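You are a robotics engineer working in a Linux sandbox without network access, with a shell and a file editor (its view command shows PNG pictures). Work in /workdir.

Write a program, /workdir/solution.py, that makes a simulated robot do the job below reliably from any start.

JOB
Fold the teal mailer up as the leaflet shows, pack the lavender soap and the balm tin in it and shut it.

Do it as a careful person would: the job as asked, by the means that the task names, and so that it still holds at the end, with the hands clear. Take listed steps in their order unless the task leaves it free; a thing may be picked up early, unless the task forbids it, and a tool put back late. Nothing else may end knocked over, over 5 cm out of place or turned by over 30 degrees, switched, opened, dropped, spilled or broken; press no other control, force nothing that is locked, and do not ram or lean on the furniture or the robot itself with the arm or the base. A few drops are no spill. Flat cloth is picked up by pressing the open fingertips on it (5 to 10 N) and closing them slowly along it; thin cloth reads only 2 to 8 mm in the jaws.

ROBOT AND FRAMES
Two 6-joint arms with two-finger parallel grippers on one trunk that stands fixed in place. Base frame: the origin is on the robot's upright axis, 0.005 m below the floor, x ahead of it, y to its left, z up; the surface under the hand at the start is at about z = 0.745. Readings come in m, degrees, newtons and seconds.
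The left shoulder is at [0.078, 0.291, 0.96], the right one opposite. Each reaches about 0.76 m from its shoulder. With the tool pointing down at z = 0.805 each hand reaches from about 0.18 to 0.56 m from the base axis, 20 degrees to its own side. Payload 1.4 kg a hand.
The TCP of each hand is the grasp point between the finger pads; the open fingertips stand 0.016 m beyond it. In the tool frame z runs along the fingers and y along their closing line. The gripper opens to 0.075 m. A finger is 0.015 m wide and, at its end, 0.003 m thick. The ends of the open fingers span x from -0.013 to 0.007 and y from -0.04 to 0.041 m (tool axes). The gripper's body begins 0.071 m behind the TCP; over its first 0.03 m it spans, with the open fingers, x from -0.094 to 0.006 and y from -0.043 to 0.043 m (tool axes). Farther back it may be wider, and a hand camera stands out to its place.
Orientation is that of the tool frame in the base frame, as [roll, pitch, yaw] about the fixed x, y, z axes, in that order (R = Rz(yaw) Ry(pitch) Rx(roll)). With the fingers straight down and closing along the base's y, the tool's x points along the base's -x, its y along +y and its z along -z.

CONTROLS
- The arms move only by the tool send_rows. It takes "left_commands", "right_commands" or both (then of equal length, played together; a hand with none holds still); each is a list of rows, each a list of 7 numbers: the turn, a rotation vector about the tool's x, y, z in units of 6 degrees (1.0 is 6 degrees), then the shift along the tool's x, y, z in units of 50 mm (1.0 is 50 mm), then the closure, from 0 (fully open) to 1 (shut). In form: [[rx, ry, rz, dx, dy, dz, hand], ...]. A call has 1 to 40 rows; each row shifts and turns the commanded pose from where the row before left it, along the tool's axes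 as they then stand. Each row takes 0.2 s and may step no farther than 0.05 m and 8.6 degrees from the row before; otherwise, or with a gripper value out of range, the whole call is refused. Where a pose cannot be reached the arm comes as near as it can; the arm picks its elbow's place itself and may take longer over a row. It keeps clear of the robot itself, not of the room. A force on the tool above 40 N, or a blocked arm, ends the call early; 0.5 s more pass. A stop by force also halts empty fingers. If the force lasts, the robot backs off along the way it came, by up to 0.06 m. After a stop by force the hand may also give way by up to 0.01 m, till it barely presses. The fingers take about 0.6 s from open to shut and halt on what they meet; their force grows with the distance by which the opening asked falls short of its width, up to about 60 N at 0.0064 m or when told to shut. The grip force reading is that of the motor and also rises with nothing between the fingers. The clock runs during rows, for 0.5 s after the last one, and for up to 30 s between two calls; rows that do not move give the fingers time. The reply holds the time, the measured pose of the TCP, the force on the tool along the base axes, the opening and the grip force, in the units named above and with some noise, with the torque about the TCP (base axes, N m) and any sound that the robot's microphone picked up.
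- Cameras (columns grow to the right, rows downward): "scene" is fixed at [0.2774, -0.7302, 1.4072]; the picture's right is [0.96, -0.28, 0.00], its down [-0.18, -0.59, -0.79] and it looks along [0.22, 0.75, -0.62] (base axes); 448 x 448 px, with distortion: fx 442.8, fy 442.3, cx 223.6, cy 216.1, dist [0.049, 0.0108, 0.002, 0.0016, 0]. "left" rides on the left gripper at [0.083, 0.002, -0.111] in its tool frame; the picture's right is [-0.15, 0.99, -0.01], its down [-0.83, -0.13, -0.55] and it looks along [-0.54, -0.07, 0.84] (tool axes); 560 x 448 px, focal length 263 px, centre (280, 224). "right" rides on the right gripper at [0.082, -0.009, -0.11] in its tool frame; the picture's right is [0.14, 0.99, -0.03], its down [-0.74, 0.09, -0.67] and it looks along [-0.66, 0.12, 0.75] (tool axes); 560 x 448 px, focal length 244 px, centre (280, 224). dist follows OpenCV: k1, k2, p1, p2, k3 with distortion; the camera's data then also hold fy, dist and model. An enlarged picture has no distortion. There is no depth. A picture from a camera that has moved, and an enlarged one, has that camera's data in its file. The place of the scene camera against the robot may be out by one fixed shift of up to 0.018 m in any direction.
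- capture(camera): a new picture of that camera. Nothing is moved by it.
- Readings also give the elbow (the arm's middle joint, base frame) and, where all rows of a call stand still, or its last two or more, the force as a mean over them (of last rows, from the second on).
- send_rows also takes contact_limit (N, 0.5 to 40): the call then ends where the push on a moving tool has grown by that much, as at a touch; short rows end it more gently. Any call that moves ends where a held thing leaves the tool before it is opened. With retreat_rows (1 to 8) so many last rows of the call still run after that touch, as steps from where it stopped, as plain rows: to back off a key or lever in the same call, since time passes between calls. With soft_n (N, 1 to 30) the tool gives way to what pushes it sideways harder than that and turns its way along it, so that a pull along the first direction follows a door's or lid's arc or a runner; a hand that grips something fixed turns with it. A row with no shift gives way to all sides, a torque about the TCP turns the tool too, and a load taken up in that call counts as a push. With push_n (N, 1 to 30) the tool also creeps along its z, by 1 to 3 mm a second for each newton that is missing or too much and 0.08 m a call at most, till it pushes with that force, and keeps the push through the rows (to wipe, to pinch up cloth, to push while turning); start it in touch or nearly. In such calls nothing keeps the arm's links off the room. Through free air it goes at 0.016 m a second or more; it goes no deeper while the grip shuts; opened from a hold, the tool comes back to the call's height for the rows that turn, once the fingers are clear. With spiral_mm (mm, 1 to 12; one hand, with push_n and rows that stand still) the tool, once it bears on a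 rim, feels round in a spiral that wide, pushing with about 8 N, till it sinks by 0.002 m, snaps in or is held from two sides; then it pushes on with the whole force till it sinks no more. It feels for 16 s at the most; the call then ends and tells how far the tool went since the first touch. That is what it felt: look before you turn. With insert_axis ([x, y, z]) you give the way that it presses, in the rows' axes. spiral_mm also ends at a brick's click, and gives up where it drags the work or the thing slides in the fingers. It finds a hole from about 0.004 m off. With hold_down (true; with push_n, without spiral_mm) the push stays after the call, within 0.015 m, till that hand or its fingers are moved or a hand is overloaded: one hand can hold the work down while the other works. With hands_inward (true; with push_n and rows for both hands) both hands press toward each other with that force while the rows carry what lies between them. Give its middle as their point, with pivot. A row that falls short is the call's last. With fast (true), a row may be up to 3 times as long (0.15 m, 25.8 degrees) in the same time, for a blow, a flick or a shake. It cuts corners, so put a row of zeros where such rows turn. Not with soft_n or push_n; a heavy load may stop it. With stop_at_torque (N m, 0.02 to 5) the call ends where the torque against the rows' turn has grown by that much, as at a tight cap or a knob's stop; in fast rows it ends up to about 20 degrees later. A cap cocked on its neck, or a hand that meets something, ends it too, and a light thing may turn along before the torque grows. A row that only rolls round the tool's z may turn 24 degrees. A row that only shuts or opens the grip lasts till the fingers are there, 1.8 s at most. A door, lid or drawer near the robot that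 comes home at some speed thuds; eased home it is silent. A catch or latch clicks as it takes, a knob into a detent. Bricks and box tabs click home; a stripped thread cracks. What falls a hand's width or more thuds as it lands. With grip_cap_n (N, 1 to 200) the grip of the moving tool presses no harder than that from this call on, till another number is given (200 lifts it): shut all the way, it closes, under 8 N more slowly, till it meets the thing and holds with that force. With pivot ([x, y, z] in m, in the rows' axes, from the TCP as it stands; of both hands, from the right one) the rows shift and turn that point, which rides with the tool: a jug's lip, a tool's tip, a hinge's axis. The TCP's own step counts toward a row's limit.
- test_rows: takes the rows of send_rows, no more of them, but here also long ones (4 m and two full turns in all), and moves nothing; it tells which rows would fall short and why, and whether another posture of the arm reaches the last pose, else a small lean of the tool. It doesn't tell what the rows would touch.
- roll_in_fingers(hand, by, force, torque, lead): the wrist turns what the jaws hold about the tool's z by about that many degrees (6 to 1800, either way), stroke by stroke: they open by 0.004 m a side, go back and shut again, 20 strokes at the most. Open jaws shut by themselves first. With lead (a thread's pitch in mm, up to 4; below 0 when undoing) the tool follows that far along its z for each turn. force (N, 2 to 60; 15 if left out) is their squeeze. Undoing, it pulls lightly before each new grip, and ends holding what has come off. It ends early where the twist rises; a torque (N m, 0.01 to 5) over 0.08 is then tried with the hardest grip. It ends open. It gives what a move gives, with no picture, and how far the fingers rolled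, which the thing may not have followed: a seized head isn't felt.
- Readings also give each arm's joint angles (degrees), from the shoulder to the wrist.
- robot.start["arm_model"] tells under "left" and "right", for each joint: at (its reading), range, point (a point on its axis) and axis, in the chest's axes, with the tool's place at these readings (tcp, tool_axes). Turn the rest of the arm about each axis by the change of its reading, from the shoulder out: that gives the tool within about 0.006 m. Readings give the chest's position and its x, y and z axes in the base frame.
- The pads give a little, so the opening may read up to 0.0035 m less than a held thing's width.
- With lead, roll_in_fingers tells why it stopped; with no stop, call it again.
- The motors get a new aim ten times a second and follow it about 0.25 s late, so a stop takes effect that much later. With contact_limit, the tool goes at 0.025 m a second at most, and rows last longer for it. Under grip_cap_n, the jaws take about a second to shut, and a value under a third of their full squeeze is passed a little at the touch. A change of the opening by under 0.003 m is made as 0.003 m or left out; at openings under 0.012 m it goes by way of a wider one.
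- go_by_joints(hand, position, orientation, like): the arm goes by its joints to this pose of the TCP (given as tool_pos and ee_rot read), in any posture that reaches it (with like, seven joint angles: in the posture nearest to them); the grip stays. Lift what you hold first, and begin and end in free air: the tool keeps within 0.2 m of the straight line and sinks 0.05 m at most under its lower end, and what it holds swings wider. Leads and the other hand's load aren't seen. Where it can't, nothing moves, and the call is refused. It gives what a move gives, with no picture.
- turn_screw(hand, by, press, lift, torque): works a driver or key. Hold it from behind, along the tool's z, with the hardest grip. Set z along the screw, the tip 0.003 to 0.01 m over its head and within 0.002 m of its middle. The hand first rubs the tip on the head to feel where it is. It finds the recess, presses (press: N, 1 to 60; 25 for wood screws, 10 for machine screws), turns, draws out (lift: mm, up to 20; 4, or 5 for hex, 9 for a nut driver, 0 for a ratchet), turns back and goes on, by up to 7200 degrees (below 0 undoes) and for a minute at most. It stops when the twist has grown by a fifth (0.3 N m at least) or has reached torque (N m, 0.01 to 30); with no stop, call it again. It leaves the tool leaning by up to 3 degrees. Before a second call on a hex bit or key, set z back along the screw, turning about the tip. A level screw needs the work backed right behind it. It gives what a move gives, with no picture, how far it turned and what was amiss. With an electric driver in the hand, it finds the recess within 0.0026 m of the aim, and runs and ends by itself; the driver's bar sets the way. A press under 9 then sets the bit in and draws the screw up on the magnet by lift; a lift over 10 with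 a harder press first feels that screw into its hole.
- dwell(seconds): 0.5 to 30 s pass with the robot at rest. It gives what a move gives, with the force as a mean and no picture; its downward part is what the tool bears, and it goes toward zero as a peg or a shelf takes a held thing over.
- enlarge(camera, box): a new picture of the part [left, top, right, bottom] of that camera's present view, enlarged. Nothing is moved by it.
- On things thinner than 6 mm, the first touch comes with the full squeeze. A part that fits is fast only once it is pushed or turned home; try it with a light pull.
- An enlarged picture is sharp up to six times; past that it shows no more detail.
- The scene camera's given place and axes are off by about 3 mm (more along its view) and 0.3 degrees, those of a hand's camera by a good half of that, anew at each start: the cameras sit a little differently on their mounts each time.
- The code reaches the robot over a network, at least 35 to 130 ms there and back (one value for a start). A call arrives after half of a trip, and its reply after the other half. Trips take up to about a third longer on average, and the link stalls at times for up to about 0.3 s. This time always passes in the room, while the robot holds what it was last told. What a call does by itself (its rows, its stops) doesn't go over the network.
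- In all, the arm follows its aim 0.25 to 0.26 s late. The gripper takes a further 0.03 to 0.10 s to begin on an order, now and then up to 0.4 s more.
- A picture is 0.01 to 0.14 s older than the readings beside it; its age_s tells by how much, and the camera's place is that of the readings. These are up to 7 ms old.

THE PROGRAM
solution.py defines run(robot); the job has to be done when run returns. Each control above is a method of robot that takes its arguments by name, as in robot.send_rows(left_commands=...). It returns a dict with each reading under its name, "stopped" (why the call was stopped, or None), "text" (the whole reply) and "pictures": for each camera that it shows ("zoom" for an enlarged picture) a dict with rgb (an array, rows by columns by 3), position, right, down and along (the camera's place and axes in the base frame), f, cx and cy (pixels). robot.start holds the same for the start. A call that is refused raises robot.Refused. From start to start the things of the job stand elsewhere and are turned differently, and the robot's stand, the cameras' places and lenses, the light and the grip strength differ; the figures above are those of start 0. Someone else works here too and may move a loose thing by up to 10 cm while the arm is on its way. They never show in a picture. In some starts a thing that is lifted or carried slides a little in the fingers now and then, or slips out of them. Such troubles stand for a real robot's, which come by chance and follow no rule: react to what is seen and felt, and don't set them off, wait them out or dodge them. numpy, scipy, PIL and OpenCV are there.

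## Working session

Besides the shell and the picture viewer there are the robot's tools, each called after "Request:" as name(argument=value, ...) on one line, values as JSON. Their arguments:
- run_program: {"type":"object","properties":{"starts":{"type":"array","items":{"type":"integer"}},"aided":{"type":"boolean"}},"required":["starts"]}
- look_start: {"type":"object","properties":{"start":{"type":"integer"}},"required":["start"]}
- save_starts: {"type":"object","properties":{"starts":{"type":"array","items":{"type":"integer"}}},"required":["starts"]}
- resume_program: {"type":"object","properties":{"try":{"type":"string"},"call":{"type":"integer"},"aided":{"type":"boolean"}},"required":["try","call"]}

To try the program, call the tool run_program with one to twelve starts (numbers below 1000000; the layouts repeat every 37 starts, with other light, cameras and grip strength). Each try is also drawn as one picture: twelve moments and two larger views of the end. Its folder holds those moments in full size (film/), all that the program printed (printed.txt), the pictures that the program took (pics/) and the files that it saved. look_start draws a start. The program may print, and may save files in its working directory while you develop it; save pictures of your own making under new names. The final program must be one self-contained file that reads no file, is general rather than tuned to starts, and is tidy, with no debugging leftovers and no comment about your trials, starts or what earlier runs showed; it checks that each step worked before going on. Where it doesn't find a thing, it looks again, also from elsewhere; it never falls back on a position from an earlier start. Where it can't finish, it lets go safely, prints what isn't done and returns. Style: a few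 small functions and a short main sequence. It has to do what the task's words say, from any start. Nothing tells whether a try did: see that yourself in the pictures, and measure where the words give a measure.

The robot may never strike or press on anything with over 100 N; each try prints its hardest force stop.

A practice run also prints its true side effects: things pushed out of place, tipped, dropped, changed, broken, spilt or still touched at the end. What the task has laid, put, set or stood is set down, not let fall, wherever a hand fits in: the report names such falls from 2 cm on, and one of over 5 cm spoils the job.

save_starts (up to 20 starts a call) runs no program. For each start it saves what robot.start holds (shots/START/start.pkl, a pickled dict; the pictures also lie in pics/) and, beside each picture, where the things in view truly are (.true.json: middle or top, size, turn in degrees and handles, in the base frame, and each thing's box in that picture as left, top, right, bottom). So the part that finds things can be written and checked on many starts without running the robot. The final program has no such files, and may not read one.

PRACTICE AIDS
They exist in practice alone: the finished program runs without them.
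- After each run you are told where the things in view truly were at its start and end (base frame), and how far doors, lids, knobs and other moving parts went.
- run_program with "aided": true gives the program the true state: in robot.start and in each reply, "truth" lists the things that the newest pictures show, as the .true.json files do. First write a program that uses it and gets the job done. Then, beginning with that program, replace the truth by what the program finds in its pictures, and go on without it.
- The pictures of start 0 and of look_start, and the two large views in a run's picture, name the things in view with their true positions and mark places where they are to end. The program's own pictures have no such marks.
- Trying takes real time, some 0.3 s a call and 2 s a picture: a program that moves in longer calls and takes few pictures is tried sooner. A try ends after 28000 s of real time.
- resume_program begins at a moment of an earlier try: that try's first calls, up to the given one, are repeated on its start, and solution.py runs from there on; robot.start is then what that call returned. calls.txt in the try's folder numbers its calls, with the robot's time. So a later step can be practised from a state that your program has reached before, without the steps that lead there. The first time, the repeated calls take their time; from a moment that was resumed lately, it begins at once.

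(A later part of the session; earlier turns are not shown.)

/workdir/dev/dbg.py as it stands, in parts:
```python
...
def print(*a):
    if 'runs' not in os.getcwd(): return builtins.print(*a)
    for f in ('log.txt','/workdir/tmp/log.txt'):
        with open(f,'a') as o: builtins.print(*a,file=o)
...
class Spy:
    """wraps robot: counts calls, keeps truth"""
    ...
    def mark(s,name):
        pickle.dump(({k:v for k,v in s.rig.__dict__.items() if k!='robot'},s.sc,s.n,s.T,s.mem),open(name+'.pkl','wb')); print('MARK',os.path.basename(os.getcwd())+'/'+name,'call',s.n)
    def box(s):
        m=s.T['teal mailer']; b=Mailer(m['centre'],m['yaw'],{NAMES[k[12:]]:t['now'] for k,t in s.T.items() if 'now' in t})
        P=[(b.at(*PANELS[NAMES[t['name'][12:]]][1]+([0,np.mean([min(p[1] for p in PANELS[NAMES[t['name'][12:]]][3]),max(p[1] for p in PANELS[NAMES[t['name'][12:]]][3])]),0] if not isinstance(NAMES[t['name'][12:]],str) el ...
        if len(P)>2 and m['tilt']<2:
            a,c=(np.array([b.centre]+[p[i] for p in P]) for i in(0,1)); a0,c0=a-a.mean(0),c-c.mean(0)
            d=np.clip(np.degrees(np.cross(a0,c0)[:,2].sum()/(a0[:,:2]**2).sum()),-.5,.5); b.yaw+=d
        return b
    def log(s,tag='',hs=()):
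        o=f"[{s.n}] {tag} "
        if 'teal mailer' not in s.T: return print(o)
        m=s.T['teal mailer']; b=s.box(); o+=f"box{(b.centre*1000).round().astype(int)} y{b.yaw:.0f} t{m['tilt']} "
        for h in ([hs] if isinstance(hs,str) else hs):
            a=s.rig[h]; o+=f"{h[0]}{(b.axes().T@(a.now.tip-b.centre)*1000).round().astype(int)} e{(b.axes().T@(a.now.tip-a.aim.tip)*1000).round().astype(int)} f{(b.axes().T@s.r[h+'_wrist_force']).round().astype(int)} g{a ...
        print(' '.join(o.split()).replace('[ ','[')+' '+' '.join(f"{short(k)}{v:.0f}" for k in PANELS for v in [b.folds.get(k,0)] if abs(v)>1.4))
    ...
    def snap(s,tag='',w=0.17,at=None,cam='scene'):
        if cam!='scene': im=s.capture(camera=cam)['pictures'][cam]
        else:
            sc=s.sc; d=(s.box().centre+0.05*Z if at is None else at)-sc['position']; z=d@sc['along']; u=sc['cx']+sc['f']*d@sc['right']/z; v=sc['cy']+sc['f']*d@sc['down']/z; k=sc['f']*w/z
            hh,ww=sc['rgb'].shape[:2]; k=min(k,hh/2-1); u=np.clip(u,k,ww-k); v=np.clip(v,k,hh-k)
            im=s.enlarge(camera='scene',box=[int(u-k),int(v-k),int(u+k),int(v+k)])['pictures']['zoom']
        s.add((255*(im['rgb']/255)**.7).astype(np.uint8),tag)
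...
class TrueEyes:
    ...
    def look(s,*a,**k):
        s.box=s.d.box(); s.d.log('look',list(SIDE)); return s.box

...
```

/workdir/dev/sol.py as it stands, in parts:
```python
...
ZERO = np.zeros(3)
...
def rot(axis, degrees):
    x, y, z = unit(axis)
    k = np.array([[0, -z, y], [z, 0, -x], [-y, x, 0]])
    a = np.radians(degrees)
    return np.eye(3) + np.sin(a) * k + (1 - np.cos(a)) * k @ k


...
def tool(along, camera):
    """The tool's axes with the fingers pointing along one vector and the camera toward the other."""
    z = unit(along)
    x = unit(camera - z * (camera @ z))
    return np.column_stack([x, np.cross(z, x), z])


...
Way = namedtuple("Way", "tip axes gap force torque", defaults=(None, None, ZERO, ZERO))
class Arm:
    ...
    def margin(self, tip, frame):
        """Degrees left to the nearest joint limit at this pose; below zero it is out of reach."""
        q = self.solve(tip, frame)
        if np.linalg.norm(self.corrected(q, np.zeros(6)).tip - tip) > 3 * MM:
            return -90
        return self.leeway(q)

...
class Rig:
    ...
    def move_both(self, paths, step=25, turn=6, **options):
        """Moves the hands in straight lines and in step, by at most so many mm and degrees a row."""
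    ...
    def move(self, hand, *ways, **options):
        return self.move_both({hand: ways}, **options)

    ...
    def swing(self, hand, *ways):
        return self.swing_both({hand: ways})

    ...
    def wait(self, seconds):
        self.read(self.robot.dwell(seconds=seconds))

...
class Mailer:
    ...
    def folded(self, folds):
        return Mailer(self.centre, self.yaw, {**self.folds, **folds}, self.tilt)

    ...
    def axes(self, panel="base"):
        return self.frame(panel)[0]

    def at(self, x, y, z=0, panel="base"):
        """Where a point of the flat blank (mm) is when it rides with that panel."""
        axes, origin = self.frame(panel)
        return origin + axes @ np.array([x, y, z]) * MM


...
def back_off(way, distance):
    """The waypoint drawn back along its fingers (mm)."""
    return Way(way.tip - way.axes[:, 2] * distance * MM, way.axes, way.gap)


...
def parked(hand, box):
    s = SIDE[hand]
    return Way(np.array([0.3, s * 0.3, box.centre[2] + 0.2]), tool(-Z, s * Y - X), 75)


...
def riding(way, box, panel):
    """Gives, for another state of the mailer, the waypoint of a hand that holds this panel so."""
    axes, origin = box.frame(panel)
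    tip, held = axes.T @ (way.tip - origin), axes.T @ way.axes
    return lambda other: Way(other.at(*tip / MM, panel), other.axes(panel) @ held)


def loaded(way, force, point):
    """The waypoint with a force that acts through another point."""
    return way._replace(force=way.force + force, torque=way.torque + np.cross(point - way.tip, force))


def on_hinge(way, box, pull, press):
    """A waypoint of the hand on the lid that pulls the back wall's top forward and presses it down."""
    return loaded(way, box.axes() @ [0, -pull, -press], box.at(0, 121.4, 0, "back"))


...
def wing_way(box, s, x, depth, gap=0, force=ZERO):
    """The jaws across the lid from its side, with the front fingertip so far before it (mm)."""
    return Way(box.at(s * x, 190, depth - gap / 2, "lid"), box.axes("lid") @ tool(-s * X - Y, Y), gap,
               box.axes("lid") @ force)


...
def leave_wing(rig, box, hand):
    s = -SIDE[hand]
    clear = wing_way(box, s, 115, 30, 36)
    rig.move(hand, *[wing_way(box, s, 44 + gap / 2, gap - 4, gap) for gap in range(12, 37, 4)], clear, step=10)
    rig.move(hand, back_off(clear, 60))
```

Request:
resume_program(try="069_start0", call=412, aided=true)

```text
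start 0: the program ran to its end; ended at 768 s after 35 calls; force stops 0; side effects: gift lid is still touched; gift right dust is still touched; picture: runs/070_start0/film.png
truly, at the start (base frame, m): teal mailer middle [0.424, 0.087, 0.747], turned 111.0 degrees; lavender soap middle [0.304, -0.266, 0.756], turned 176.0 degrees; teal mailer inside top [0.421, 0.086, 0.748], turned 111.0 degrees; balm tin middle [0.436, 0.391, 0.754], turned -72.0 degrees; teal mailer right back ear middle [0.304, 0.159, 0.747], turned to 0.0 degrees (shut 90.0, open 0.0); teal mailer right lid wing middle [0.224, 0.119, 0.747], turned to 0.0 degrees (shut 90.0, open 0.0); teal mailer right outer wall middle [0.382, 0.201, 0.747], turned to -0.0 degrees (shut 90.0, open 0.0); teal mailer right wall top middle [0.369, 0.234, 0.747], turned to 0.0 degrees (shut 90.0, open 0.0); teal mailer back wall middle [0.341, 0.056, 0.747], turned to -0.0 degrees (shut 90.0, open 0.0); teal mailer left lid wing middle [0.295, -0.07, 0.747], turned to 0.0 degrees (shut 90.0, open 0.0); teal mailer right inner wall middle [0.357, 0.267, 0.747], turned to 0.0 degrees (shut 90.0, open 0.0); teal mailer lid middle [0.259, 0.025, 0.747], turned to -0.0 degrees (shut 90.0, open 0.0); teal mailer tuck flap middle [0.181, -0.005, 0.747], turned to -0.0 degrees (shut 90.0, open 0.0); teal mailer left back ear middle [0.381, -0.047, 0.747], turned to 0.0 degrees (shut 90.0, open 0.0); teal mailer right front ear middle [0.468, 0.221, 0.747], turned to -0.0 degrees (shut 90.0, open 0.0); teal mailer front wall middle [0.507, 0.119, 0.747], turned to 0.0 degrees (shut 90.0, open 0.0)
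truly, at the end (base frame, m): teal mailer middle [0.409, 0.002, 0.747], turned -70.0 degrees; lavender soap middle [0.412, -0.03, 0.759], turned -70.0 degrees; teal mailer inside top [0.413, 0.004, 0.748], turned -70.0 degrees; balm tin middle [0.42, 0.053, 0.757], turned 150.0 degrees; teal mailer right lid wing middle [0.44, -0.043, 0.847], turned to 172.0 degrees (shut 90.0, open 0.0); teal mailer right wall top middle [0.439, -0.078, 0.812], turned to 84.5 degrees (shut 90.0, open 0.0); teal mailer lid middle [0.424, 0.008, 0.85], turned to 45.2 degrees (shut 90.0, open 0.0); teal mailer tuck flap middle [0.367, -0.014, 0.908], turned to -0.3 degrees (shut 90.0, open 0.0); teal mailer right inner wall middle [0.438, -0.074, 0.781], turned to 94.8 degrees (shut 90.0, open 0.0); teal mailer right outer wall middle [0.44, -0.081, 0.78], turned to 89.6 degrees (shut 90.0, open 0.0); teal mailer right front ear middle [0.409, -0.089, 0.778], turned to 89.5 degrees (shut 90.0, open 0.0); teal mailer front wall middle [0.356, -0.018, 0.779], turned to 89.5 degrees (shut 90.0, open 0.0); teal mailer back wall middle [0.462, 0.022, 0.78], turned to 91.2 degrees (shut 90.0, open 0.0); teal mailer left lid wing middle [0.382, 0.072, 0.833], turned to 95.3 degrees (shut 90.0, open 0.0); teal mailer left wall top middle [0.38, 0.082, 0.812], turned to 88.7 degrees (shut 90.0, open 0.0); teal mailer left inner wall middle [0.381, 0.078, 0.78], turned to 90.7 degrees (shut 90.0, open 0.0)
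truly, parts that move: teal mailer right back ear turns from 90 (shut) to 0 (open) degrees: 0 at the start, 0 to 0 on the way, 0 at the end; teal mailer right lid wing turns from 90 (shut) to 0 (open) degrees: 0 at the start, 0 to 172 on the way, 172 at the end; teal mailer right outer wall turns from 90 (shut) to 0 (open) degrees: -0 at the start, -0 to 89.6 on the way, 89.6 at the end; teal mailer right wall top turns from 90 (shut) to 0 (open) degrees: 0 at the start, 0 to 84.7 on the way, 84.5 at the end; teal mailer back wall turns from 90 (shut) to 0 (open) degrees: -0 at the start, -0 to 91.2 on the way, 91.2 at the end; teal mailer left lid wing turns from 90 (shut) to 0 (open) degrees: 0 at the start, 0 to 172 on the way, 95.3 at the end; teal mailer right inner wall turns from 90 (shut) to 0 (open) degrees: 0 at the start, 0 to 94.8 on the way, 94.8 at the end; teal mailer lid turns from 90 (shut) to 0 (open) degrees: -0 at the start, -1 to 45.2 on the way, 45.2 at the end
```

```bash
cd /workdir && sed -E 's/ (fe|be|o|t|i)[+-][0-9]+//g' tmp/log.txt
```

```text
[416] look box[391 0 747] y-79 t0 l[-52 50 150] e[-2 -1 -3] f[1 1 8] g2.0 r[47 47 129] e[-1 -6 -4] f[0 -2 0] g6.7 F89 B91 L3 w+172
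[421] look box[391 1 747] y-79 t0 l[-306 -34 199] e[4 -1 -1] f[1 2 0] g75.1 r[48 48 129] e[-1 -6 -4] f[1 -2 0] g6.4 F89 B91 L3 w+172
[422] look box[395 -2 747] y-92 t0 l[-296 -108 199] e[2 -3 -1] f[0 2 0] g75.1 r[48 45 130] e[1 -1 1] f[0 1 1] g6.4 F90 B91 L4 w+172
MARK 070_start0/a call 424
> pinch_wing
[425] . box[395 -2 747] y-92 t0 l[-220 -59 172] e[-57 -119 -5] f[0 -2 -1] g0.0 F90 B91 L4 w+172
[426] . box[395 -2 747] y-92 t0 l[-168 23 171] e[-5 -37 -6] f[0 -2 0] g0.0 F90 B91 L4 w+172
[427] . box[395 -2 747] y-92 t0 l[-165 59 171] e[-1 -1 -6] f[0 -2 -1] g0.0 F90 B91 L4 w+172
[428] . box[395 -2 747] y-92 t0 l[-122 62 132] e[-74 48 2] f[-1 0 1] g0.0 F90 B91 L4 w+172
[429] . box[393 -3 747] y-91 t0 l[-111 18 127] e[-63 1 -3] f[-2 3 0] g0.0 F90 B91 L5 w+172 w-46
[430] . box[393 -4 747] y-91 t0 l[-67 6 130] e[-18 -10 0] f[-2 0 0] g0.0 F90 B91 L5 w+172 w-109
[431] . box[393 -3 747] y-91 t0 l[-46 22 132] e[3 6 2] f[-2 -3 0] g0.0 F90 B91 L5 w+172 w-145
[432] . box[394 -4 747] y-92 t0 l[-124 35 130] e[-2 -1 -2] f[0 -2 -1] g44.4 F90 B91 L5 w+172 w-73
[433] . box[394 -4 747] y-92 t0 l[-62 33 129] e[-8 -4 -3] f[-1 1 0] g44.4 F90 B91 L5 w+172 w-117
[434] . box[394 -4 747] y-92 t0 l[-54 34 129] e[-1 -2 -3] f[-2 1 0] g44.4 F90 B91 L5 w+172 w-126
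[435] . box[392 -4 747] y-91 t0 l[-55 45 129] e[-2 -7 -4] f[0 -3 0] g11.0 F90 B91 L5 w+172 w-162
[436] . box[391 -4 747] y-91 t0 l[-55 47 129] e[-1 -6 -4] f[-1 -2 0] g7.2 F90 B91 L5 w+172 w-170
[437] . box[391 -4 747] y-91 t0 l[-55 48 129] e[-1 -5 -4] f[0 -2 0] g5.2 F90 B91 L5 w+172 w-172
> leave_wing
[439] . box[391 -4 747] y-91 t0 l[-73 40 129] e[43 -3 -3] f[0 1 -1] g36.2 F90 B91 L5 w+172 w-106
[440] . box[391 -4 747] y-91 t0 l[-117 42 130] e[-1 0 -2] f[0 -2 1] g36.2 F90 B91 L5 w+172 w-95
[441] . box[391 -4 747] y-91 t0 l[-159 40 175] e[0 1 1] f[0 0 -1] g36.2 F90 B91 L5 w+172 w-95
[442] look box[391 -4 747] y-91 t0 l[-159 40 175] e[0 1 1] f[0 0 -1] g36.2 r[49 43 127] e[2 -5 -3] f[0 1 7] g6.4 F90 B91 L5 w+172 w-95
[444] look box[413 4 747] y-70 t0 l[-319 -6 200] e[-3 -1 0] f[1 2 1] g75.1 r[46 45 129] e[0 5 0] f[-1 -3 0] g6.4 F90 B91 L4 w+172 w-95
[445] . box[409 2 747] y-70 t0 r[47 19 117] e[2 9 11] f[1 0 9] g6.4 F90 B91 L29 w+172 w-95
[446] . box[409 2 747] y-70 t0 r[47 5 105] e[1 -5 -1] f[1 -1 9] g6.4 F90 B91 L45 w+172 w-95
MARK 070_start0/b call 447
[447] look box[409 2 747] y-70 t0 l[-320 1 200] e[-3 -1 0] f[1 1 1] g75.1 r[47 5 105] e[1 -5 -1] f[1 -1 9] g6.4 F90 B91 L45 w+172 w-95
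[29, 29, 33, 37, 41, 45, 49, 53, 52, 50]
-15 ['f1:tuck -1', 'f-1:tuck -1'] (68, 'f-1', 'f1')
0 ['f1:tuck -1', 'f-1:tuck -1'] (69, 'f-1', 'f1')
15 ['f1:tuck -1', 'f-1:tuck -1'] (69, 'f-1', 'f-1')
30 ['f1:tuck -1', 'f-1:tuck -1'] (68, 'f-1', 'f-1')
45 ['f1:tuck -1', 'f-1:tuck -0'] (66, 'f-1', 'f-1')
60 ['f1:tuck -1', 'f-1:tuck 0'] (64, 'f-1', 'f-1')
75 ['f1:tuck -2', 'f-1:tuck 1'] (62, 'f-1', 'f1')
90 ['f1:tuck -2', 'f-1:tuck 1'] (62, 'f-1', 'f1')
105 ['f1:tuck -1', 'F1:lid 1', 'F1:tuck 1', 'f-1:tuck 1'] (59, 'plate', 'cam')
120 ['f1:lid 2', 'f1:tuck -1', 'F1:lid -4', 'F1:tuck -4', 'f-1:tuck 2'] (52, 'plate', 'cam')
```

View /workdir/tmp/sheet0.png

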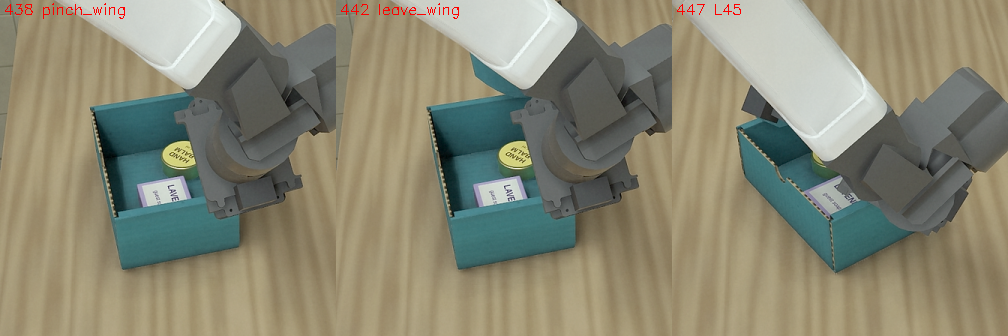

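```bash
cd /workdir && cat > solution.py <<'E'
import sys; sys.path.insert(0,'/workdir/dev')
from dbg import *
def run(robot):
    d=Spy(robot,'070_start0/b'); rig=d.rig; eyes=TrueEyes(d); box=eyes.look()
    A,B='right','left'; s=-1
    lid=riding(rig[A].now,box,'lid')
    def held(L,press=8): 
        w=on_hinge(lid(box.folded({'lid':L})),box,0,press); return w._replace(torque=w.torque+min(L*.004,.25)*box.axes()@X)
    d.verbose=True; d.chunk=5
    def finger(L,T,r,f):
        b=box.folded({'lid':L,'tuck':T}); R=box.axes()@rot(X,np.interp(L+T,[90,190],[-20,30]))@tool(-Z-s*X,s*X)
        return Way(b.at(s*20,231.1+r,-4,'tuck'),R,0,f*b.axes('tuck')@Z)
    st=[(46,T,38,np.clip(T/12,0,5)) for T in range(-15,121,15)]+[(52,120,35,5),(58,120,30,5),(64,116,26,5),(70,110,22,4)]
    arc=[finger(*a) for a in st]; H=[loaded(held(a[0]),-w.force,w.tip) for a,w in zip(st,arc)]
    d.verbose=False; rig.swing(B,back_off(arc[0],60)); rig.move(B,arc[0]); d.verbose=True
    rig.move_both({A:H[:10],B:arc[:10]},step=8); d.snap(); rig.move_both({A:H[10:],B:arc[10:]},step=5); d.snap(); d.mark('a')
    b=box.folded({'lid':70}); R=box.axes()@rot(X,15)@tool(-Z-s*X,s*X)
    top=lambda L,h,f=0,x=20,y=215: Way(box.folded({'lid':L}).at(s*x,y,-h,'lid'),R,0,-f*Z)
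    rig.move_both({A:[held(70),held(72),held(72)],B:[finger(70,85,22,0),top(70,25,0,20,245),top(70,25)]},step=10)
    rig.move(B,top(72,6),top(72,6,2),step=5); box=eyes.look(); d.snap(); d.mark('b')
    rig.move(A,rig[A].now); leave_wing(rig,box,A); d.snap(); d.mark('c')
    rig.move(B,*[top(L,6,3) for L in(75,80,85,90)],step=5); d.snap()
    rig.move(B,*[top(90,6,f) for f in(5,8,11,14)]); d.snap(); d.mark('d')
    rig.move(B,top(90,6),top(90,30),top(90,70),step=8); rig.wait(3); d.log('end'); d.snap()
E
```

```text
(no output)
```

Request:
resume_program(try="070_start0", call=447, aided=true)

```text
start 0: the program ran to its end; ended at 811 s after 37 calls; force stops 0; side effects: gift right side is still touched; picture: runs/071_start0/film.png
truly, at the start (base frame, m): teal mailer middle [0.424, 0.087, 0.747], turned 111.0 degrees; lavender soap middle [0.304, -0.266, 0.756], turned 176.0 degrees; teal mailer inside top [0.421, 0.086, 0.748], turned 111.0 degrees; balm tin middle [0.436, 0.391, 0.754], turned -72.0 degrees; teal mailer right back ear middle [0.304, 0.159, 0.747], turned to 0.0 degrees (shut 90.0, open 0.0); teal mailer right lid wing middle [0.224, 0.119, 0.747], turned to 0.0 degrees (shut 90.0, open 0.0); teal mailer right outer wall middle [0.382, 0.201, 0.747], turned to -0.0 degrees (shut 90.0, open 0.0); teal mailer right wall top middle [0.369, 0.234, 0.747], turned to 0.0 degrees (shut 90.0, open 0.0); teal mailer back wall middle [0.341, 0.056, 0.747], turned to -0.0 degrees (shut 90.0, open 0.0); teal mailer left lid wing middle [0.295, -0.07, 0.747], turned to 0.0 degrees (shut 90.0, open 0.0); teal mailer right inner wall middle [0.357, 0.267, 0.747], turned to 0.0 degrees (shut 90.0, open 0.0); teal mailer lid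 middle [0.259, 0.025, 0.747], turned to -0.0 degrees (shut 90.0, open 0.0); teal mailer tuck flap middle [0.181, -0.005, 0.747], turned to -0.0 degrees (shut 90.0, open 0.0); teal mailer left back ear middle [0.381, -0.047, 0.747], turned to 0.0 degrees (shut 90.0, open 0.0); teal mailer right front ear middle [0.468, 0.221, 0.747], turned to -0.0 degrees (shut 90.0, open 0.0); teal mailer front wall middle [0.507, 0.119, 0.747], turned to 0.0 degrees (shut 90.0, open 0.0)
truly, at the end (base frame, m): teal mailer middle [0.404, -0.06, 0.747], turned -61.0 degrees; lavender soap middle [0.413, -0.091, 0.759], turned -62.0 degrees; teal mailer inside top [0.407, -0.059, 0.748], turned -61.0 degrees; balm tin middle [0.407, -0.003, 0.757], turned 156.0 degrees; teal mailer left lid wing middle [0.367, 0.005, 0.834], turned to 95.3 degrees (shut 90.0, open 0.0); teal mailer right front ear middle [0.418, -0.15, 0.778], turned to 89.5 degrees (shut 90.0, open 0.0); teal mailer right wall top middle [0.445, -0.135, 0.812], turned to 84.5 degrees (shut 90.0, open 0.0); teal mailer right lid wing middle [0.439, -0.123, 0.834], turned to 103.3 degrees (shut 90.0, open 0.0); teal mailer left wall top middle [0.363, 0.014, 0.812], turned to 88.7 degrees (shut 90.0, open 0.0); teal mailer right outer wall middle [0.447, -0.138, 0.78], turned to 89.6 degrees (shut 90.0, open 0.0); teal mailer right inner wall middle [0.444, -0.132, 0.781], turned to 94.9 degrees (shut 90.0, open 0.0); teal mailer tuck flap middle [0.366, -0.081, 0.91], turned to 1.2 degrees (shut 90.0, open 0.0); teal mailer lid middle [0.418, -0.052, 0.851], turned to 43.9 degrees (shut 90.0, open 0.0); teal mailer left outer wall middle [0.361, 0.017, 0.78], turned to 89.6 degrees (shut 90.0, open 0.0); teal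 mailer left inner wall middle [0.364, 0.011, 0.78], turned to 90.7 degrees (shut 90.0, open 0.0); teal mailer front wall middle [0.354, -0.088, 0.779], turned to 89.5 degrees (shut 90.0, open 0.0)
truly, parts that move: teal mailer right back ear turns from 90 (shut) to 0 (open) degrees: 0 at the start, 0 to 0 on the way, 0 at the end; teal mailer right lid wing turns from 90 (shut) to 0 (open) degrees: 0 at the start, 0 to 172 on the way, 103.3 at the end; teal mailer right outer wall turns from 90 (shut) to 0 (open) degrees: -0 at the start, -0 to 89.6 on the way, 89.6 at the end; teal mailer right wall top turns from 90 (shut) to 0 (open) degrees: 0 at the start, 0 to 84.6 on the way, 84.5 at the end; teal mailer back wall turns from 90 (shut) to 0 (open) degrees: -0 at the start, -0 to 91.2 on the way, 90.7 at the end; teal mailer left lid wing turns from 90 (shut) to 0 (open) degrees: 0 at the start, 0 to 172 on the way, 95.3 at the end; teal mailer right inner wall turns from 90 (shut) to 0 (open) degrees: 0 at the start, 0 to 94.9 on the way, 94.9 at the end; teal mailer lid turns from 90 (shut) to 0 (open) degrees: -0 at the start, -0 to 76.4 on the way, 43.9 at the end
```

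```bash
cd /workdir && sed -E 's/ (fe|be|o|t|i)[+-][0-9]+//g' tmp/log.txt
```

```text
[451] look box[409 2 747] y-70 t0 l[-320 0 198] e[-3 -2 -2] f[0 1 0] g75.1 r[46 4 104] e[1 -6 -2] f[0 -1 6] g6.4 F90 B91 L46 w+172 w-95
[455] . box[409 2 747] y-69 t0 l[-17 -51 162] e[3 -13 58] f[1 3 2] g0.0 r[47 2 103] e[1 -2 -1] f[-2 2 4] g6.7 F90 B91 L48 T6 w+172 w-95
[456] . box[408 1 747] y-69 t0 l[-13 -36 145] e[8 0 42] f[0 5 4] g0.0 r[46 0 103] e[0 -5 -1] f[1 1 1] g7.0 F90 B91 L49 T6 w+172 w-95
[457] . box[407 1 747] y-69 t0 l[-4 -28 139] e[17 8 36] f[1 0 6] g0.0 r[44 -1 103] e[-2 -7 -1] f[-1 4 2] g7.0 F90 B91 L50 T2 w+172 w-95
[458] . box[401 0 747] y-68 t0 l[-18 -3 120] e[2 26 16] f[-1 0 3] g0.0 r[43 -1 102] e[-4 -12 -2] f[1 4 7] g6.7 F90 B91 L49 T5 w+172 w-95
[460] . box[398 -1 747] y-67 t0 l[-21 -7 101] e[0 33 23] f[0 0 2] g0.0 r[42 -9 87] e[-6 -11 7] f[2 2 8] g6.7 F90 B91 L63 T2 w+172 w-95
[461] . box[397 -1 747] y-67 t0 l[-21 -13 91] e[0 26 13] f[0 1 2] g0.0 r[42 -11 77] e[-6 -14 -3] f[2 1 9] g6.7 F90 B91 L72 T2 w+172 w-95
MARK 071_start0/a call 462
[463] . box[397 -1 747] y-67 t0 l[-25 -37 99] e[-6 -24 -20] f[0 0 -1] g0.0 r[44 -10 76] e[-4 -12 -2] f[1 -2 8] g6.7 F90 B91 L73 T2 w+172 w-95
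[464] . box[397 -1 747] y-67 t0 l[-21 -21 119] e[-2 -9 1] f[-1 -1 0] g0.0 r[45 -9 75] e[-3 -11 -3] f[0 -2 10] g6.7 F90 B91 L75 T2 w+172 w-95
[465] . box[397 -1 747] y-67 t0 l[-20 -11 117] e[-1 1 -2] f[-2 -1 0] g0.0 r[45 -9 75] e[-3 -11 -3] f[1 -3 10] g6.7 F90 B91 L75 T2 w+172 w-95
[466] . box[397 -1 747] y-67 t0 l[-21 -20 96] e[-1 0 -2] f[0 0 1] g0.0 F90 B91 L75 T2 w+172 w-95
[467] . box[397 -1 747] y-67 t0 l[-24 -21 91] e[-4 -2 -7] f[0 1 2] g0.0 F90 B91 L75 T2 w+172 w-95
[467] look box[397 -1 747] y-67 t0 l[-24 -21 91] e[-4 -2 -7] f[0 1 2] g0.0 r[45 -9 75] e[-3 -11 -3] f[0 -2 9] g6.7 F90 B91 L75 T2 w+172 w-95
MARK 071_start0/b call 468
[469] . box[397 -1 747] y-67 t0 r[45 -10 76] e[0 0 2] f[0 0 5] g6.7 F90 B91 L75 T2 w+172 w-95
[470] . box[397 -1 747] y-67 t0 r[45 -10 76] e[0 0 2] f[-1 0 3] g6.7 F90 B91 L75 T2 w+172 w-95
[471] . box[397 -1 747] y-66 t0 r[52 -13 87] e[-63 2 17] f[-2 0 5] g28.1 F90 B91 L73 T2 w+166 w-95
[472] . box[399 -17 747] y-65 t0 r[65 -14 87] e[-34 -1 17] f[-2 0 5] g35.4 F90 B91 L71 T2 w+141 w-95
[473] . box[400 -38 747] y-60 t0 r[74 -11 86] e[-5 -1 16] f[-2 0 3] g35.7 F90 B91 L67 T2 w+115 w-95
[474] . box[398 -49 747] y-62 t0 r[109 -47 80] e[0 -1 -1] f[0 0 -1] g36.0 F90 B91 L64 T2 w+103 w-95
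MARK 071_start0/c call 475
[476] . box[396 -49 747] y-62 t0 l[-71 -7 84] e[-6 6 14] f[-3 0 8] g0.0 F90 B91 L76 T2 w+103 w-95
[477] . box[404 -60 747] y-61 t0 l[-72 -7 82] e[7 7 13] f[-6 -1 11] g0.0 F90 B91 L76 T2 w+104 w-95
[479] . box[404 -60 747] y-61 t0 l[-75 -8 78] e[4 5 8] f[-6 -1 20] g0.0 F90 B91 L76 T2 w+104 w-95
MARK 071_start0/d call 480
[481] . box[404 -60 747] y-61 t0 l[-81 -10 100] e[-2 4 -34] f[-1 0 -2] g0.0 F90 B91 L45 T2 w+103 w-95
[482] . box[404 -60 747] y-61 t0 l[-81 -12 131] e[-2 1 -3] f[-1 1 0] g0.0 F90 B91 L44 w+103 w-95
[483] end box[404 -60 747] y-61 t0 F90 B91 L44 w+103 w-95
```

View /workdir/tmp/sheet0.png

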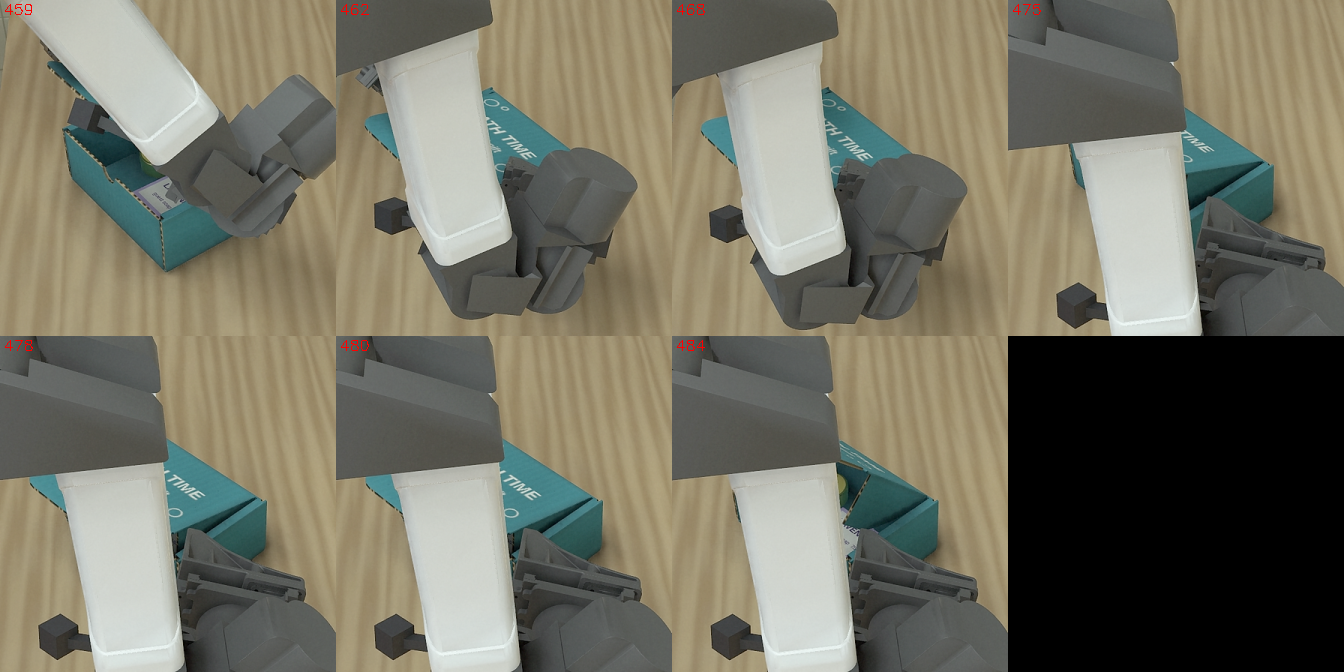

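```bash
cd /workdir && cat > solution.py <<'E'
import sys; sys.path.insert(0,'/workdir/dev')
from dbg import *
def run(robot):
    d=Spy(robot,'070_start0/b'); rig=d.rig; eyes=TrueEyes(d); box=eyes.look()
    A,B='right','left'; s=-1
    lid=riding(rig[A].now,box,'lid')
    def held(L,press=8): 
        w=on_hinge(lid(box.folded({'lid':L})),box,0,press); return w._replace(torque=w.torque+min(L*.003,.2)*box.axes()@X)
    d.chunk=5
    def finger(L,T,r,f):
        b=box.folded({'lid':L,'tuck':T}); R=box.axes()@rot(X,np.interp(L+T,[90,190],[-20,30]))@tool(-Z-s*X,s*X)
        return Way(b.at(s*20,231.1+r,-4,'tuck'),R,0,f*b.axes('tuck')@Z)
    L=25; rig.move(A,held(L),step=8); box=eyes.look(); L1=box.folds['lid']
    st=[(L1,T,49,np.clip(T/3,0,4.5)) for T in range(-15,151,15)]
    arc=[finger(*a) for a in st]; H=[loaded(held(L),-w.force,w.tip) for a,w in zip(st,arc)]
    print([int(rig[B].margin(w.tip,w.axes)) for w in arc]); 
    rig.swing(B,back_off(arc[0],60)); rig.move(B,arc[0]); d.verbose=True
    rig.move_both({A:H,B:arc},step=8); d.snap()
    rig.move_both({A:[held(L)]*3,B:[finger(L1,T,49,0) for T in(120,90,50)]},step=12); rig.move(B,back_off(rig[B].aim,80)); d.mark('a')
    rig.move(A,held(40),held(52),step=8); rig.move(A,held(25,0)._replace(torque=ZERO),step=8); box=eyes.look()
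    rig.move(A,*[wing_way(box,1,48+g/3,g-5,g) for g in range(12,61,6)],wing_way(box,1,115,55,60),step=10); rig.move(A,back_off(rig[A].aim,60)); box=eyes.look(); d.snap(); d.mark('b')
E
```

```text
(no output)
```

Request:
resume_program(try="070_start0", call=447, aided=true)

```text
start 0: the program ran to its end; ended at 798 s after 24 calls; force stops 0; side effects: none; picture: runs/072_start0/film.png
truly, at the start (base frame, m): teal mailer middle [0.424, 0.087, 0.747], turned 111.0 degrees; lavender soap middle [0.304, -0.266, 0.756], turned 176.0 degrees; teal mailer inside top [0.421, 0.086, 0.748], turned 111.0 degrees; balm tin middle [0.436, 0.391, 0.754], turned -72.0 degrees; teal mailer right back ear middle [0.304, 0.159, 0.747], turned to 0.0 degrees (shut 90.0, open 0.0); teal mailer right lid wing middle [0.224, 0.119, 0.747], turned to 0.0 degrees (shut 90.0, open 0.0); teal mailer right outer wall middle [0.382, 0.201, 0.747], turned to -0.0 degrees (shut 90.0, open 0.0); teal mailer right wall top middle [0.369, 0.234, 0.747], turned to 0.0 degrees (shut 90.0, open 0.0); teal mailer back wall middle [0.341, 0.056, 0.747], turned to -0.0 degrees (shut 90.0, open 0.0); teal mailer left lid wing middle [0.295, -0.07, 0.747], turned to 0.0 degrees (shut 90.0, open 0.0); teal mailer right inner wall middle [0.357, 0.267, 0.747], turned to 0.0 degrees (shut 90.0, open 0.0); teal mailer lid middle [0.259, 0.025, 0.747], turned to -0.0 degrees (shut 90.0, open 0.0); teal mailer tuck flap middle [0.181, -0.005, 0.747], turned to -0.0 degrees (shut 90.0, open 0.0); teal mailer left back ear middle [0.381, -0.047, 0.747], turned to 0.0 degrees (shut 90.0, open 0.0); teal mailer right front ear middle [0.468, 0.221, 0.747], turned to -0.0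 degrees (shut 90.0, open 0.0); teal mailer front wall middle [0.507, 0.119, 0.747], turned to 0.0 degrees (shut 90.0, open 0.0)
truly, at the end (base frame, m): teal mailer middle [0.413, 0.001, 0.747], turned -70.0 degrees; lavender soap middle [0.415, -0.032, 0.759], turned -71.0 degrees; teal mailer inside top [0.417, 0.002, 0.748], turned -70.0 degrees; balm tin middle [0.424, 0.052, 0.757], turned 149.0 degrees; teal mailer right lid wing middle [0.448, -0.062, 0.853], turned to 103.5 degrees (shut 90.0, open 0.0); teal mailer tuck flap middle [0.397, -0.005, 0.912], turned to 65.8 degrees (shut 90.0, open 0.0); teal mailer right wall top middle [0.442, -0.079, 0.812], turned to 84.5 degrees (shut 90.0, open 0.0); teal mailer left lid wing middle [0.399, 0.075, 0.853], turned to 95.3 degrees (shut 90.0, open 0.0); teal mailer right outer wall middle [0.443, -0.082, 0.78], turned to 89.6 degrees (shut 90.0, open 0.0); teal mailer right inner wall middle [0.44, -0.076, 0.781], turned to 94.9 degrees (shut 90.0, open 0.0); teal mailer lid middle [0.445, 0.012, 0.862], turned to 22.9 degrees (shut 90.0, open 0.0); teal mailer left wall top middle [0.385, 0.081, 0.812], turned to 88.7 degrees (shut 90.0, open 0.0); teal mailer left inner wall middle [0.386, 0.078, 0.78], turned to 90.7 degrees (shut 90.0, open 0.0); teal mailer left outer wall middle [0.383, 0.085, 0.78], turned to 89.6 degrees (shut 90.0, open 0.0); teal mailer left back ear middle [0.414, 0.092, 0.778], turned to 89.5 degrees (shut 90.0, open 0.0); teal mailer front wall middle [0.36, -0.018, 0.779], turned to 89.5 degrees (shut 90.0, open 0.0)
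truly, parts that move: teal mailer right back ear turns from 90 (shut) to 0 (open) degrees: 0 at the start, 0 to 0 on the way, 0 at the end; teal mailer right lid wing turns from 90 (shut) to 0 (open) degrees: 0 at the start, 0 to 172 on the way, 103.5 at the end; teal mailer right outer wall turns from 90 (shut) to 0 (open) degrees: -0 at the start, -0 to 89.6 on the way, 89.6 at the end; teal mailer right wall top turns from 90 (shut) to 0 (open) degrees: 0 at the start, 0 to 84.5 on the way, 84.5 at the end; teal mailer back wall turns from 90 (shut) to 0 (open) degrees: -0 at the start, -0 to 91.2 on the way, 90.8 at the end; teal mailer left lid wing turns from 90 (shut) to 0 (open) degrees: 0 at the start, 0 to 95.3 on the way, 95.3 at the end; teal mailer right inner wall turns from 90 (shut) to 0 (open) degrees: 0 at the start, 0 to 94.9 on the way, 94.9 at the end; teal mailer lid turns from 90 (shut) to 0 (open) degrees: -0 at the start, -0 to 51.8 on the way, 22.9 at the end
```

```bash
cd /workdir && sed -E 's/ (fe|be|o|t|i)[+-][0-9]+//g' tmp/log.txt
```

```text
[451] look box[409 2 747] y-70 t0 l[-320 0 198] e[-3 -2 -2] f[0 1 0] g75.1 r[46 4 104] e[1 -6 -2] f[0 -1 6] g6.4 F90 B91 L46 w+172 w-95
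[452] look box[410 2 747] y-69 t0 l[-321 0 198] e[-3 -2 -2] f[1 1 0] g75.1 r[46 20 118] e[0 0 -2] f[-1 -1 8] g6.4 F90 B90 L27 w+172 w-95
[44, 46, 47, 48, 48, 48, 53, 56, 52, 48, 44, 42]
[456] . box[409 2 747] y-69 t0 l[-20 -20 198] e[-1 -21 84] f[0 6 2] g0.0 r[48 22 118] e[1 -2 -2] f[2 -6 5] g6.7 F90 B90 L27 T16 w+172 w-95
[457] . box[409 2 747] y-69 t0 l[-22 -39 170] e[-2 -40 56] f[0 1 4] g0.0 r[46 21 119] e[-1 -3 -2] f[-1 -2 4] g6.7 F90 B90 L27 T60 w+172 w-95
[458] . box[409 2 747] y-69 t0 l[-28 -38 133] e[-9 -38 19] f[1 1 2] g0.0 r[45 20 119] e[-1 -3 -1] f[2 1 8] g6.7 F90 B90 L27 T102 w+172 w-95
[459] . box[409 2 747] y-69 t0 l[-26 -25 115] e[-6 -26 1] f[-2 -5 6] g0.0 r[45 19 118] e[-2 -5 -3] f[1 2 6] g6.7 F90 B90 L28 T121 w+172 w-95
[460] . box[410 2 753] y-70 t7 l[-25 -14 100] e[-5 -13 -7] f[-4 -7 6] g0.0 r[45 23 110] e[-1 0 -5] f[1 4 6] g7.0 F90 B90 L37 T126 w+172 w-95
[462] . box[411 2 752] y-71 t6 l[-24 -40 126] e[-5 2 -46] f[-2 -2 0] g0.0 r[46 25 112] e[0 2 -4] f[1 -1 10] g6.7 F90 B90 L34 T95 w+172 w-95
[463] . box[411 2 752] y-71 t5 l[-19 -39 171] e[0 4 -1] f[-1 -1 0] g0.0 r[46 26 112] e[1 2 -3] f[0 -2 12] g6.7 F90 B90 L32 T66 w+172 w-95
[464] . box[411 2 751] y-71 t5 l[-73 -22 225] e[3 3 -1] f[-1 0 0] g0.0 F90 B90 L32 T66 w+172 w-95
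MARK 072_start0/a call 464
[465] . box[409 0 747] y-69 t0 r[46 -1 98] e[1 -4 -1] f[1 1 10] g6.7 F90 B91 L52 T66 w+172 w-95
[466] . box[415 3 747] y-69 t0 r[45 21 121] e[0 3 1] f[0 -1 0] g6.4 F90 B91 L26 T66 w+172 w-95
[466] look box[415 3 747] y-69 t0 l[-78 -28 228] e[0 -1 -2] f[0 0 -1] g0.0 r[45 21 121] e[0 3 1] f[0 -1 0] g6.4 F90 B91 L26 T66 w+172 w-95
[467] . box[413 1 747] y-70 t0 r[59 15 115] e[-55 8 1] f[0 2 -1] g36.5 F90 B91 L23 T66 w+124 w-95
[468] . box[413 1 747] y-70 t0 r[77 4 110] e[-36 -2 -4] f[-2 -2 0] g60.3 F90 B91 L23 T66 w+104 w-95
[469] . box[413 1 747] y-70 t0 r[116 6 111] e[2 0 -3] f[-1 -2 0] g60.3 F90 B91 L23 T66 w+104 w-95
[470] . box[413 1 747] y-70 t0 r[159 -9 150] e[3 4 -2] f[-1 0 0] g60.3 F90 B91 L23 T66 w+104 w-95
[470] look box[413 1 747] y-70 t0 l[-78 -26 228] e[0 -1 -2] f[1 -1 -2] g0.0 r[159 -9 150] e[3 4 -2] f[-1 0 0] g60.3 F90 B91 L23 T66 w+104 w-95
MARK 072_start0/b call 471
```

```bash
cd /workdir && cat > solution.py <<'E'
import sys; sys.path.insert(0,'/workdir/dev')
from dbg import *
def run(robot):
    d=Spy(robot,'072_start0/b'); rig=d.rig; eyes=TrueEyes(d); box=eyes.look()
    A,B='right','left'; s=-1
    def finger(L,T,r,f):
        b=box.folded({'lid':L,'tuck':T}); R=box.axes()@rot(X,np.interp(L+T,[90,190],[-20,30]))@tool(-Z-s*X,s*X)
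        return Way(b.at(s*20,231.1+r,-4,'tuck'),R,0,f*b.axes('tuck')@Z)
    def top(L,h=5,f=0,y=200):
        R=box.axes()@rot(X,np.interp(L,[20,60],[-20,0]))@tool(-Z+s*X,-s*X)
        return Way(box.folded({'lid':L}).at(-s*20,y,-h,'lid'),R,0,-f*Z)
    p=[top(23,20),top(23),top(30,5,.5),top(38,5,1),top(48,5,2)]
    print([int(rig[A].margin(w.tip,w.axes)) for w in p]); 
    rig.swing(A,parked(A,box),back_off(p[0],100)); d.chunk=4; d.verbose=True; rig.move(A,p[0]); rig.move(A,*p,step=6); d.snap()
    st=[(48,50,45,0),(48,66,45,0),(48,80,45,1),(48,95,42,2),(48,108,40,3),(52,118,36,4),(58,118,30,4),(64,114,26,4),(70,108,22,3),(74,104,18,2)]
    arc=[finger(*a) for a in st]; H=[top(a[0],5,2) for a in st]
    d.verbose=False; rig.move(B,back_off(arc[0],80),arc[0]); d.verbose=True
    rig.move_both({A:H,B:arc},step=6); d.snap(); d.mark('a')
    w=finger(74,30,25,0); rig.move(B,w,back_off(w,100)); box=eyes.look()
    rig.move(A,*[top(L,5,3) for L in(75,80,85,90)],step=5); d.snap()
    rig.move(A,*[top(90,5,f) for f in(5,8,11,14)]); d.snap(); d.mark('d')
    rig.move(A,top(90,6),top(90,30),top(90,70),step=8); rig.wait(3); d.log('end'); d.snap()
E
```

```text
(no output)
```

Request:
resume_program(try="072_start0", call=471, aided=true)

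```text
start 0: the program crashed; ended at 808 s after 5 calls; force stops 0; side effects: none; picture: runs/073_start0/film.png
truly, at the start (base frame, m): teal mailer middle [0.424, 0.087, 0.747], turned 111.0 degrees; lavender soap middle [0.304, -0.266, 0.756], turned 176.0 degrees; teal mailer inside top [0.421, 0.086, 0.748], turned 111.0 degrees; balm tin middle [0.436, 0.391, 0.754], turned -72.0 degrees; teal mailer right back ear middle [0.304, 0.159, 0.747], turned to 0.0 degrees (shut 90.0, open 0.0); teal mailer right lid wing middle [0.224, 0.119, 0.747], turned to 0.0 degrees (shut 90.0, open 0.0); teal mailer right outer wall middle [0.382, 0.201, 0.747], turned to -0.0 degrees (shut 90.0, open 0.0); teal mailer right wall top middle [0.369, 0.234, 0.747], turned to 0.0 degrees (shut 90.0, open 0.0); teal mailer back wall middle [0.341, 0.056, 0.747], turned to -0.0 degrees (shut 90.0, open 0.0); teal mailer left lid wing middle [0.295, -0.07, 0.747], turned to 0.0 degrees (shut 90.0, open 0.0); teal mailer right inner wall middle [0.357, 0.267, 0.747], turned to 0.0 degrees (shut 90.0, open 0.0); teal mailer lid middle [0.259, 0.025, 0.747], turned to -0.0 degrees (shut 90.0, open 0.0); teal mailer tuck flap middle [0.181, -0.005, 0.747], turned to -0.0 degrees (shut 90.0, open 0.0); teal mailer left back ear middle [0.381, -0.047, 0.747], turned to 0.0 degrees (shut 90.0, open 0.0); teal mailer right front ear middle [0.468, 0.221, 0.747], turned to -0.0 degrees (shut 90.0, open 0.0); teal mailer front wall middle [0.507, 0.119, 0.747], turned to 0.0 degrees (shut 90.0, open 0.0)
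truly, at the end (base frame, m): teal mailer middle [0.413, 0.001, 0.747], turned -70.0 degrees; lavender soap middle [0.415, -0.032, 0.759], turned -71.0 degrees; teal mailer inside top [0.417, 0.002, 0.748], turned -70.0 degrees; balm tin middle [0.424, 0.052, 0.757], turned 149.0 degrees; teal mailer right lid wing middle [0.448, -0.062, 0.853], turned to 103.5 degrees (shut 90.0, open 0.0); teal mailer right wall top middle [0.442, -0.079, 0.812], turned to 84.5 degrees (shut 90.0, open 0.0); teal mailer right outer wall middle [0.443, -0.082, 0.78], turned to 89.6 degrees (shut 90.0, open 0.0); teal mailer right inner wall middle [0.44, -0.076, 0.781], turned to 94.9 degrees (shut 90.0, open 0.0); teal mailer lid middle [0.445, 0.012, 0.862], turned to 22.9 degrees (shut 90.0, open 0.0); teal mailer tuck flap middle [0.397, -0.005, 0.912], turned to 65.8 degrees (shut 90.0, open 0.0); teal mailer back wall middle [0.466, 0.02, 0.78], turned to 90.8 degrees (shut 90.0, open 0.0); teal mailer left lid wing middle [0.399, 0.075, 0.853], turned to 95.3 degrees (shut 90.0, open 0.0); teal mailer left wall top middle [0.385, 0.081, 0.812], turned to 88.7 degrees (shut 90.0, open 0.0); teal mailer front wall middle [0.36, -0.018, 0.779], turned to 89.5 degrees (shut 90.0, open 0.0); teal mailer left back ear middle [0.414, 0.092, 0.778], turned to 89.5 degrees (shut 90.0, open 0.0); teal mailer left inner wall middle [0.386, 0.078, 0.78], turned to 90.7 degrees (shut 90.0, open 0.0)
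truly, parts that move: teal mailer right back ear turns from 90 (shut) to 0 (open) degrees: 0 at the start, 0 to 0 on the way, 0 at the end; teal mailer right lid wing turns from 90 (shut) to 0 (open) degrees: 0 at the start, 0 to 172 on the way, 103.5 at the end; teal mailer right outer wall turns from 90 (shut) to 0 (open) degrees: -0 at the start, -0 to 89.6 on the way, 89.6 at the end; teal mailer right wall top turns from 90 (shut) to 0 (open) degrees: 0 at the start, 0 to 84.5 on the way, 84.5 at the end; teal mailer back wall turns from 90 (shut) to 0 (open) degrees: -0 at the start, -0 to 91.2 on the way, 90.8 at the end; teal mailer left lid wing turns from 90 (shut) to 0 (open) degrees: 0 at the start, 0 to 95.3 on the way, 95.3 at the end; teal mailer right inner wall turns from 90 (shut) to 0 (open) degrees: 0 at the start, 0 to 94.9 on the way, 94.9 at the end; teal mailer lid turns from 90 (shut) to 0 (open) degrees: -0 at the start, -0 to 51.8 on the way, 22.9 at the end
Traceback (most recent call last):
  File "solution.py", line 14, in run
    rig.swing(A,parked(A,box),back_off(p[0],100)); d.chunk=4; d.verbose=True; rig.move(A,p[0]); rig.move(A,*p,step=6); d.snap()
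                                                                              ~~~~~~~~^^^^^^^^
  File "/workdir/dev/sol.py", line 275, in move
    return self.move_both({hand: ways}, **options)
           ~~~~~~~~~~~~~~^^^^^^^^^^^^^^^^^^^^^^^^^
  File "/workdir/dev/sol.py", line 270, in move_both
    raise Failure(f"the {arm.name} hand cannot reach {start.tip + t * shift}")
sol.Failure: the right hand cannot reach [ 0.4 -0.1  0.9]
```

```bash
cd /workdir && sed -E 's/ (fe|be|o|t|i)[+-][0-9]+//g' tmp/log.txt
```

```text
[474] look box[413 1 747] y-70 t0 l[-78 -26 228] e[0 -1 -2] f[1 1 -1] g0.0 r[157 -14 150] e[1 -1 -2] f[-1 1 -1] g60.3 F90 B91 L23 T66 w+104 w-95
[-90, -90, -7, 8, 22]
```

View /workdir/tmp/sheet0.png

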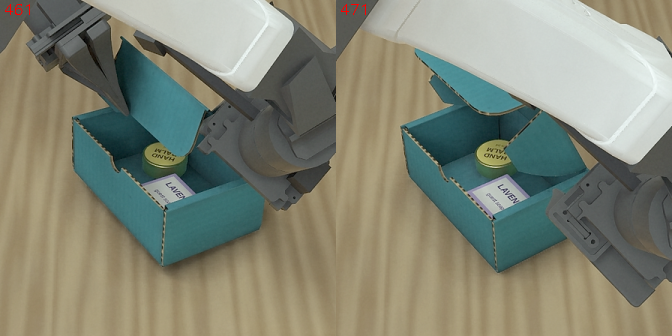

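```bash
cd /workdir && sed -i "s/A,B='right','left'; s=-1/A,B='left','right'; s=1/; s/rig.swing(A,parked(A,box),back_off(p\[0\],100))/rig.swing(A,back_off(p[0],100))/; s/rig.move(B,back_off(arc\[0\],80),arc\[0\])/rig.swing(B,parked(B,box),back_off(arc[0],120)); rig.move(B,arc[0])/" solution.py
```

```text
(no output)
```

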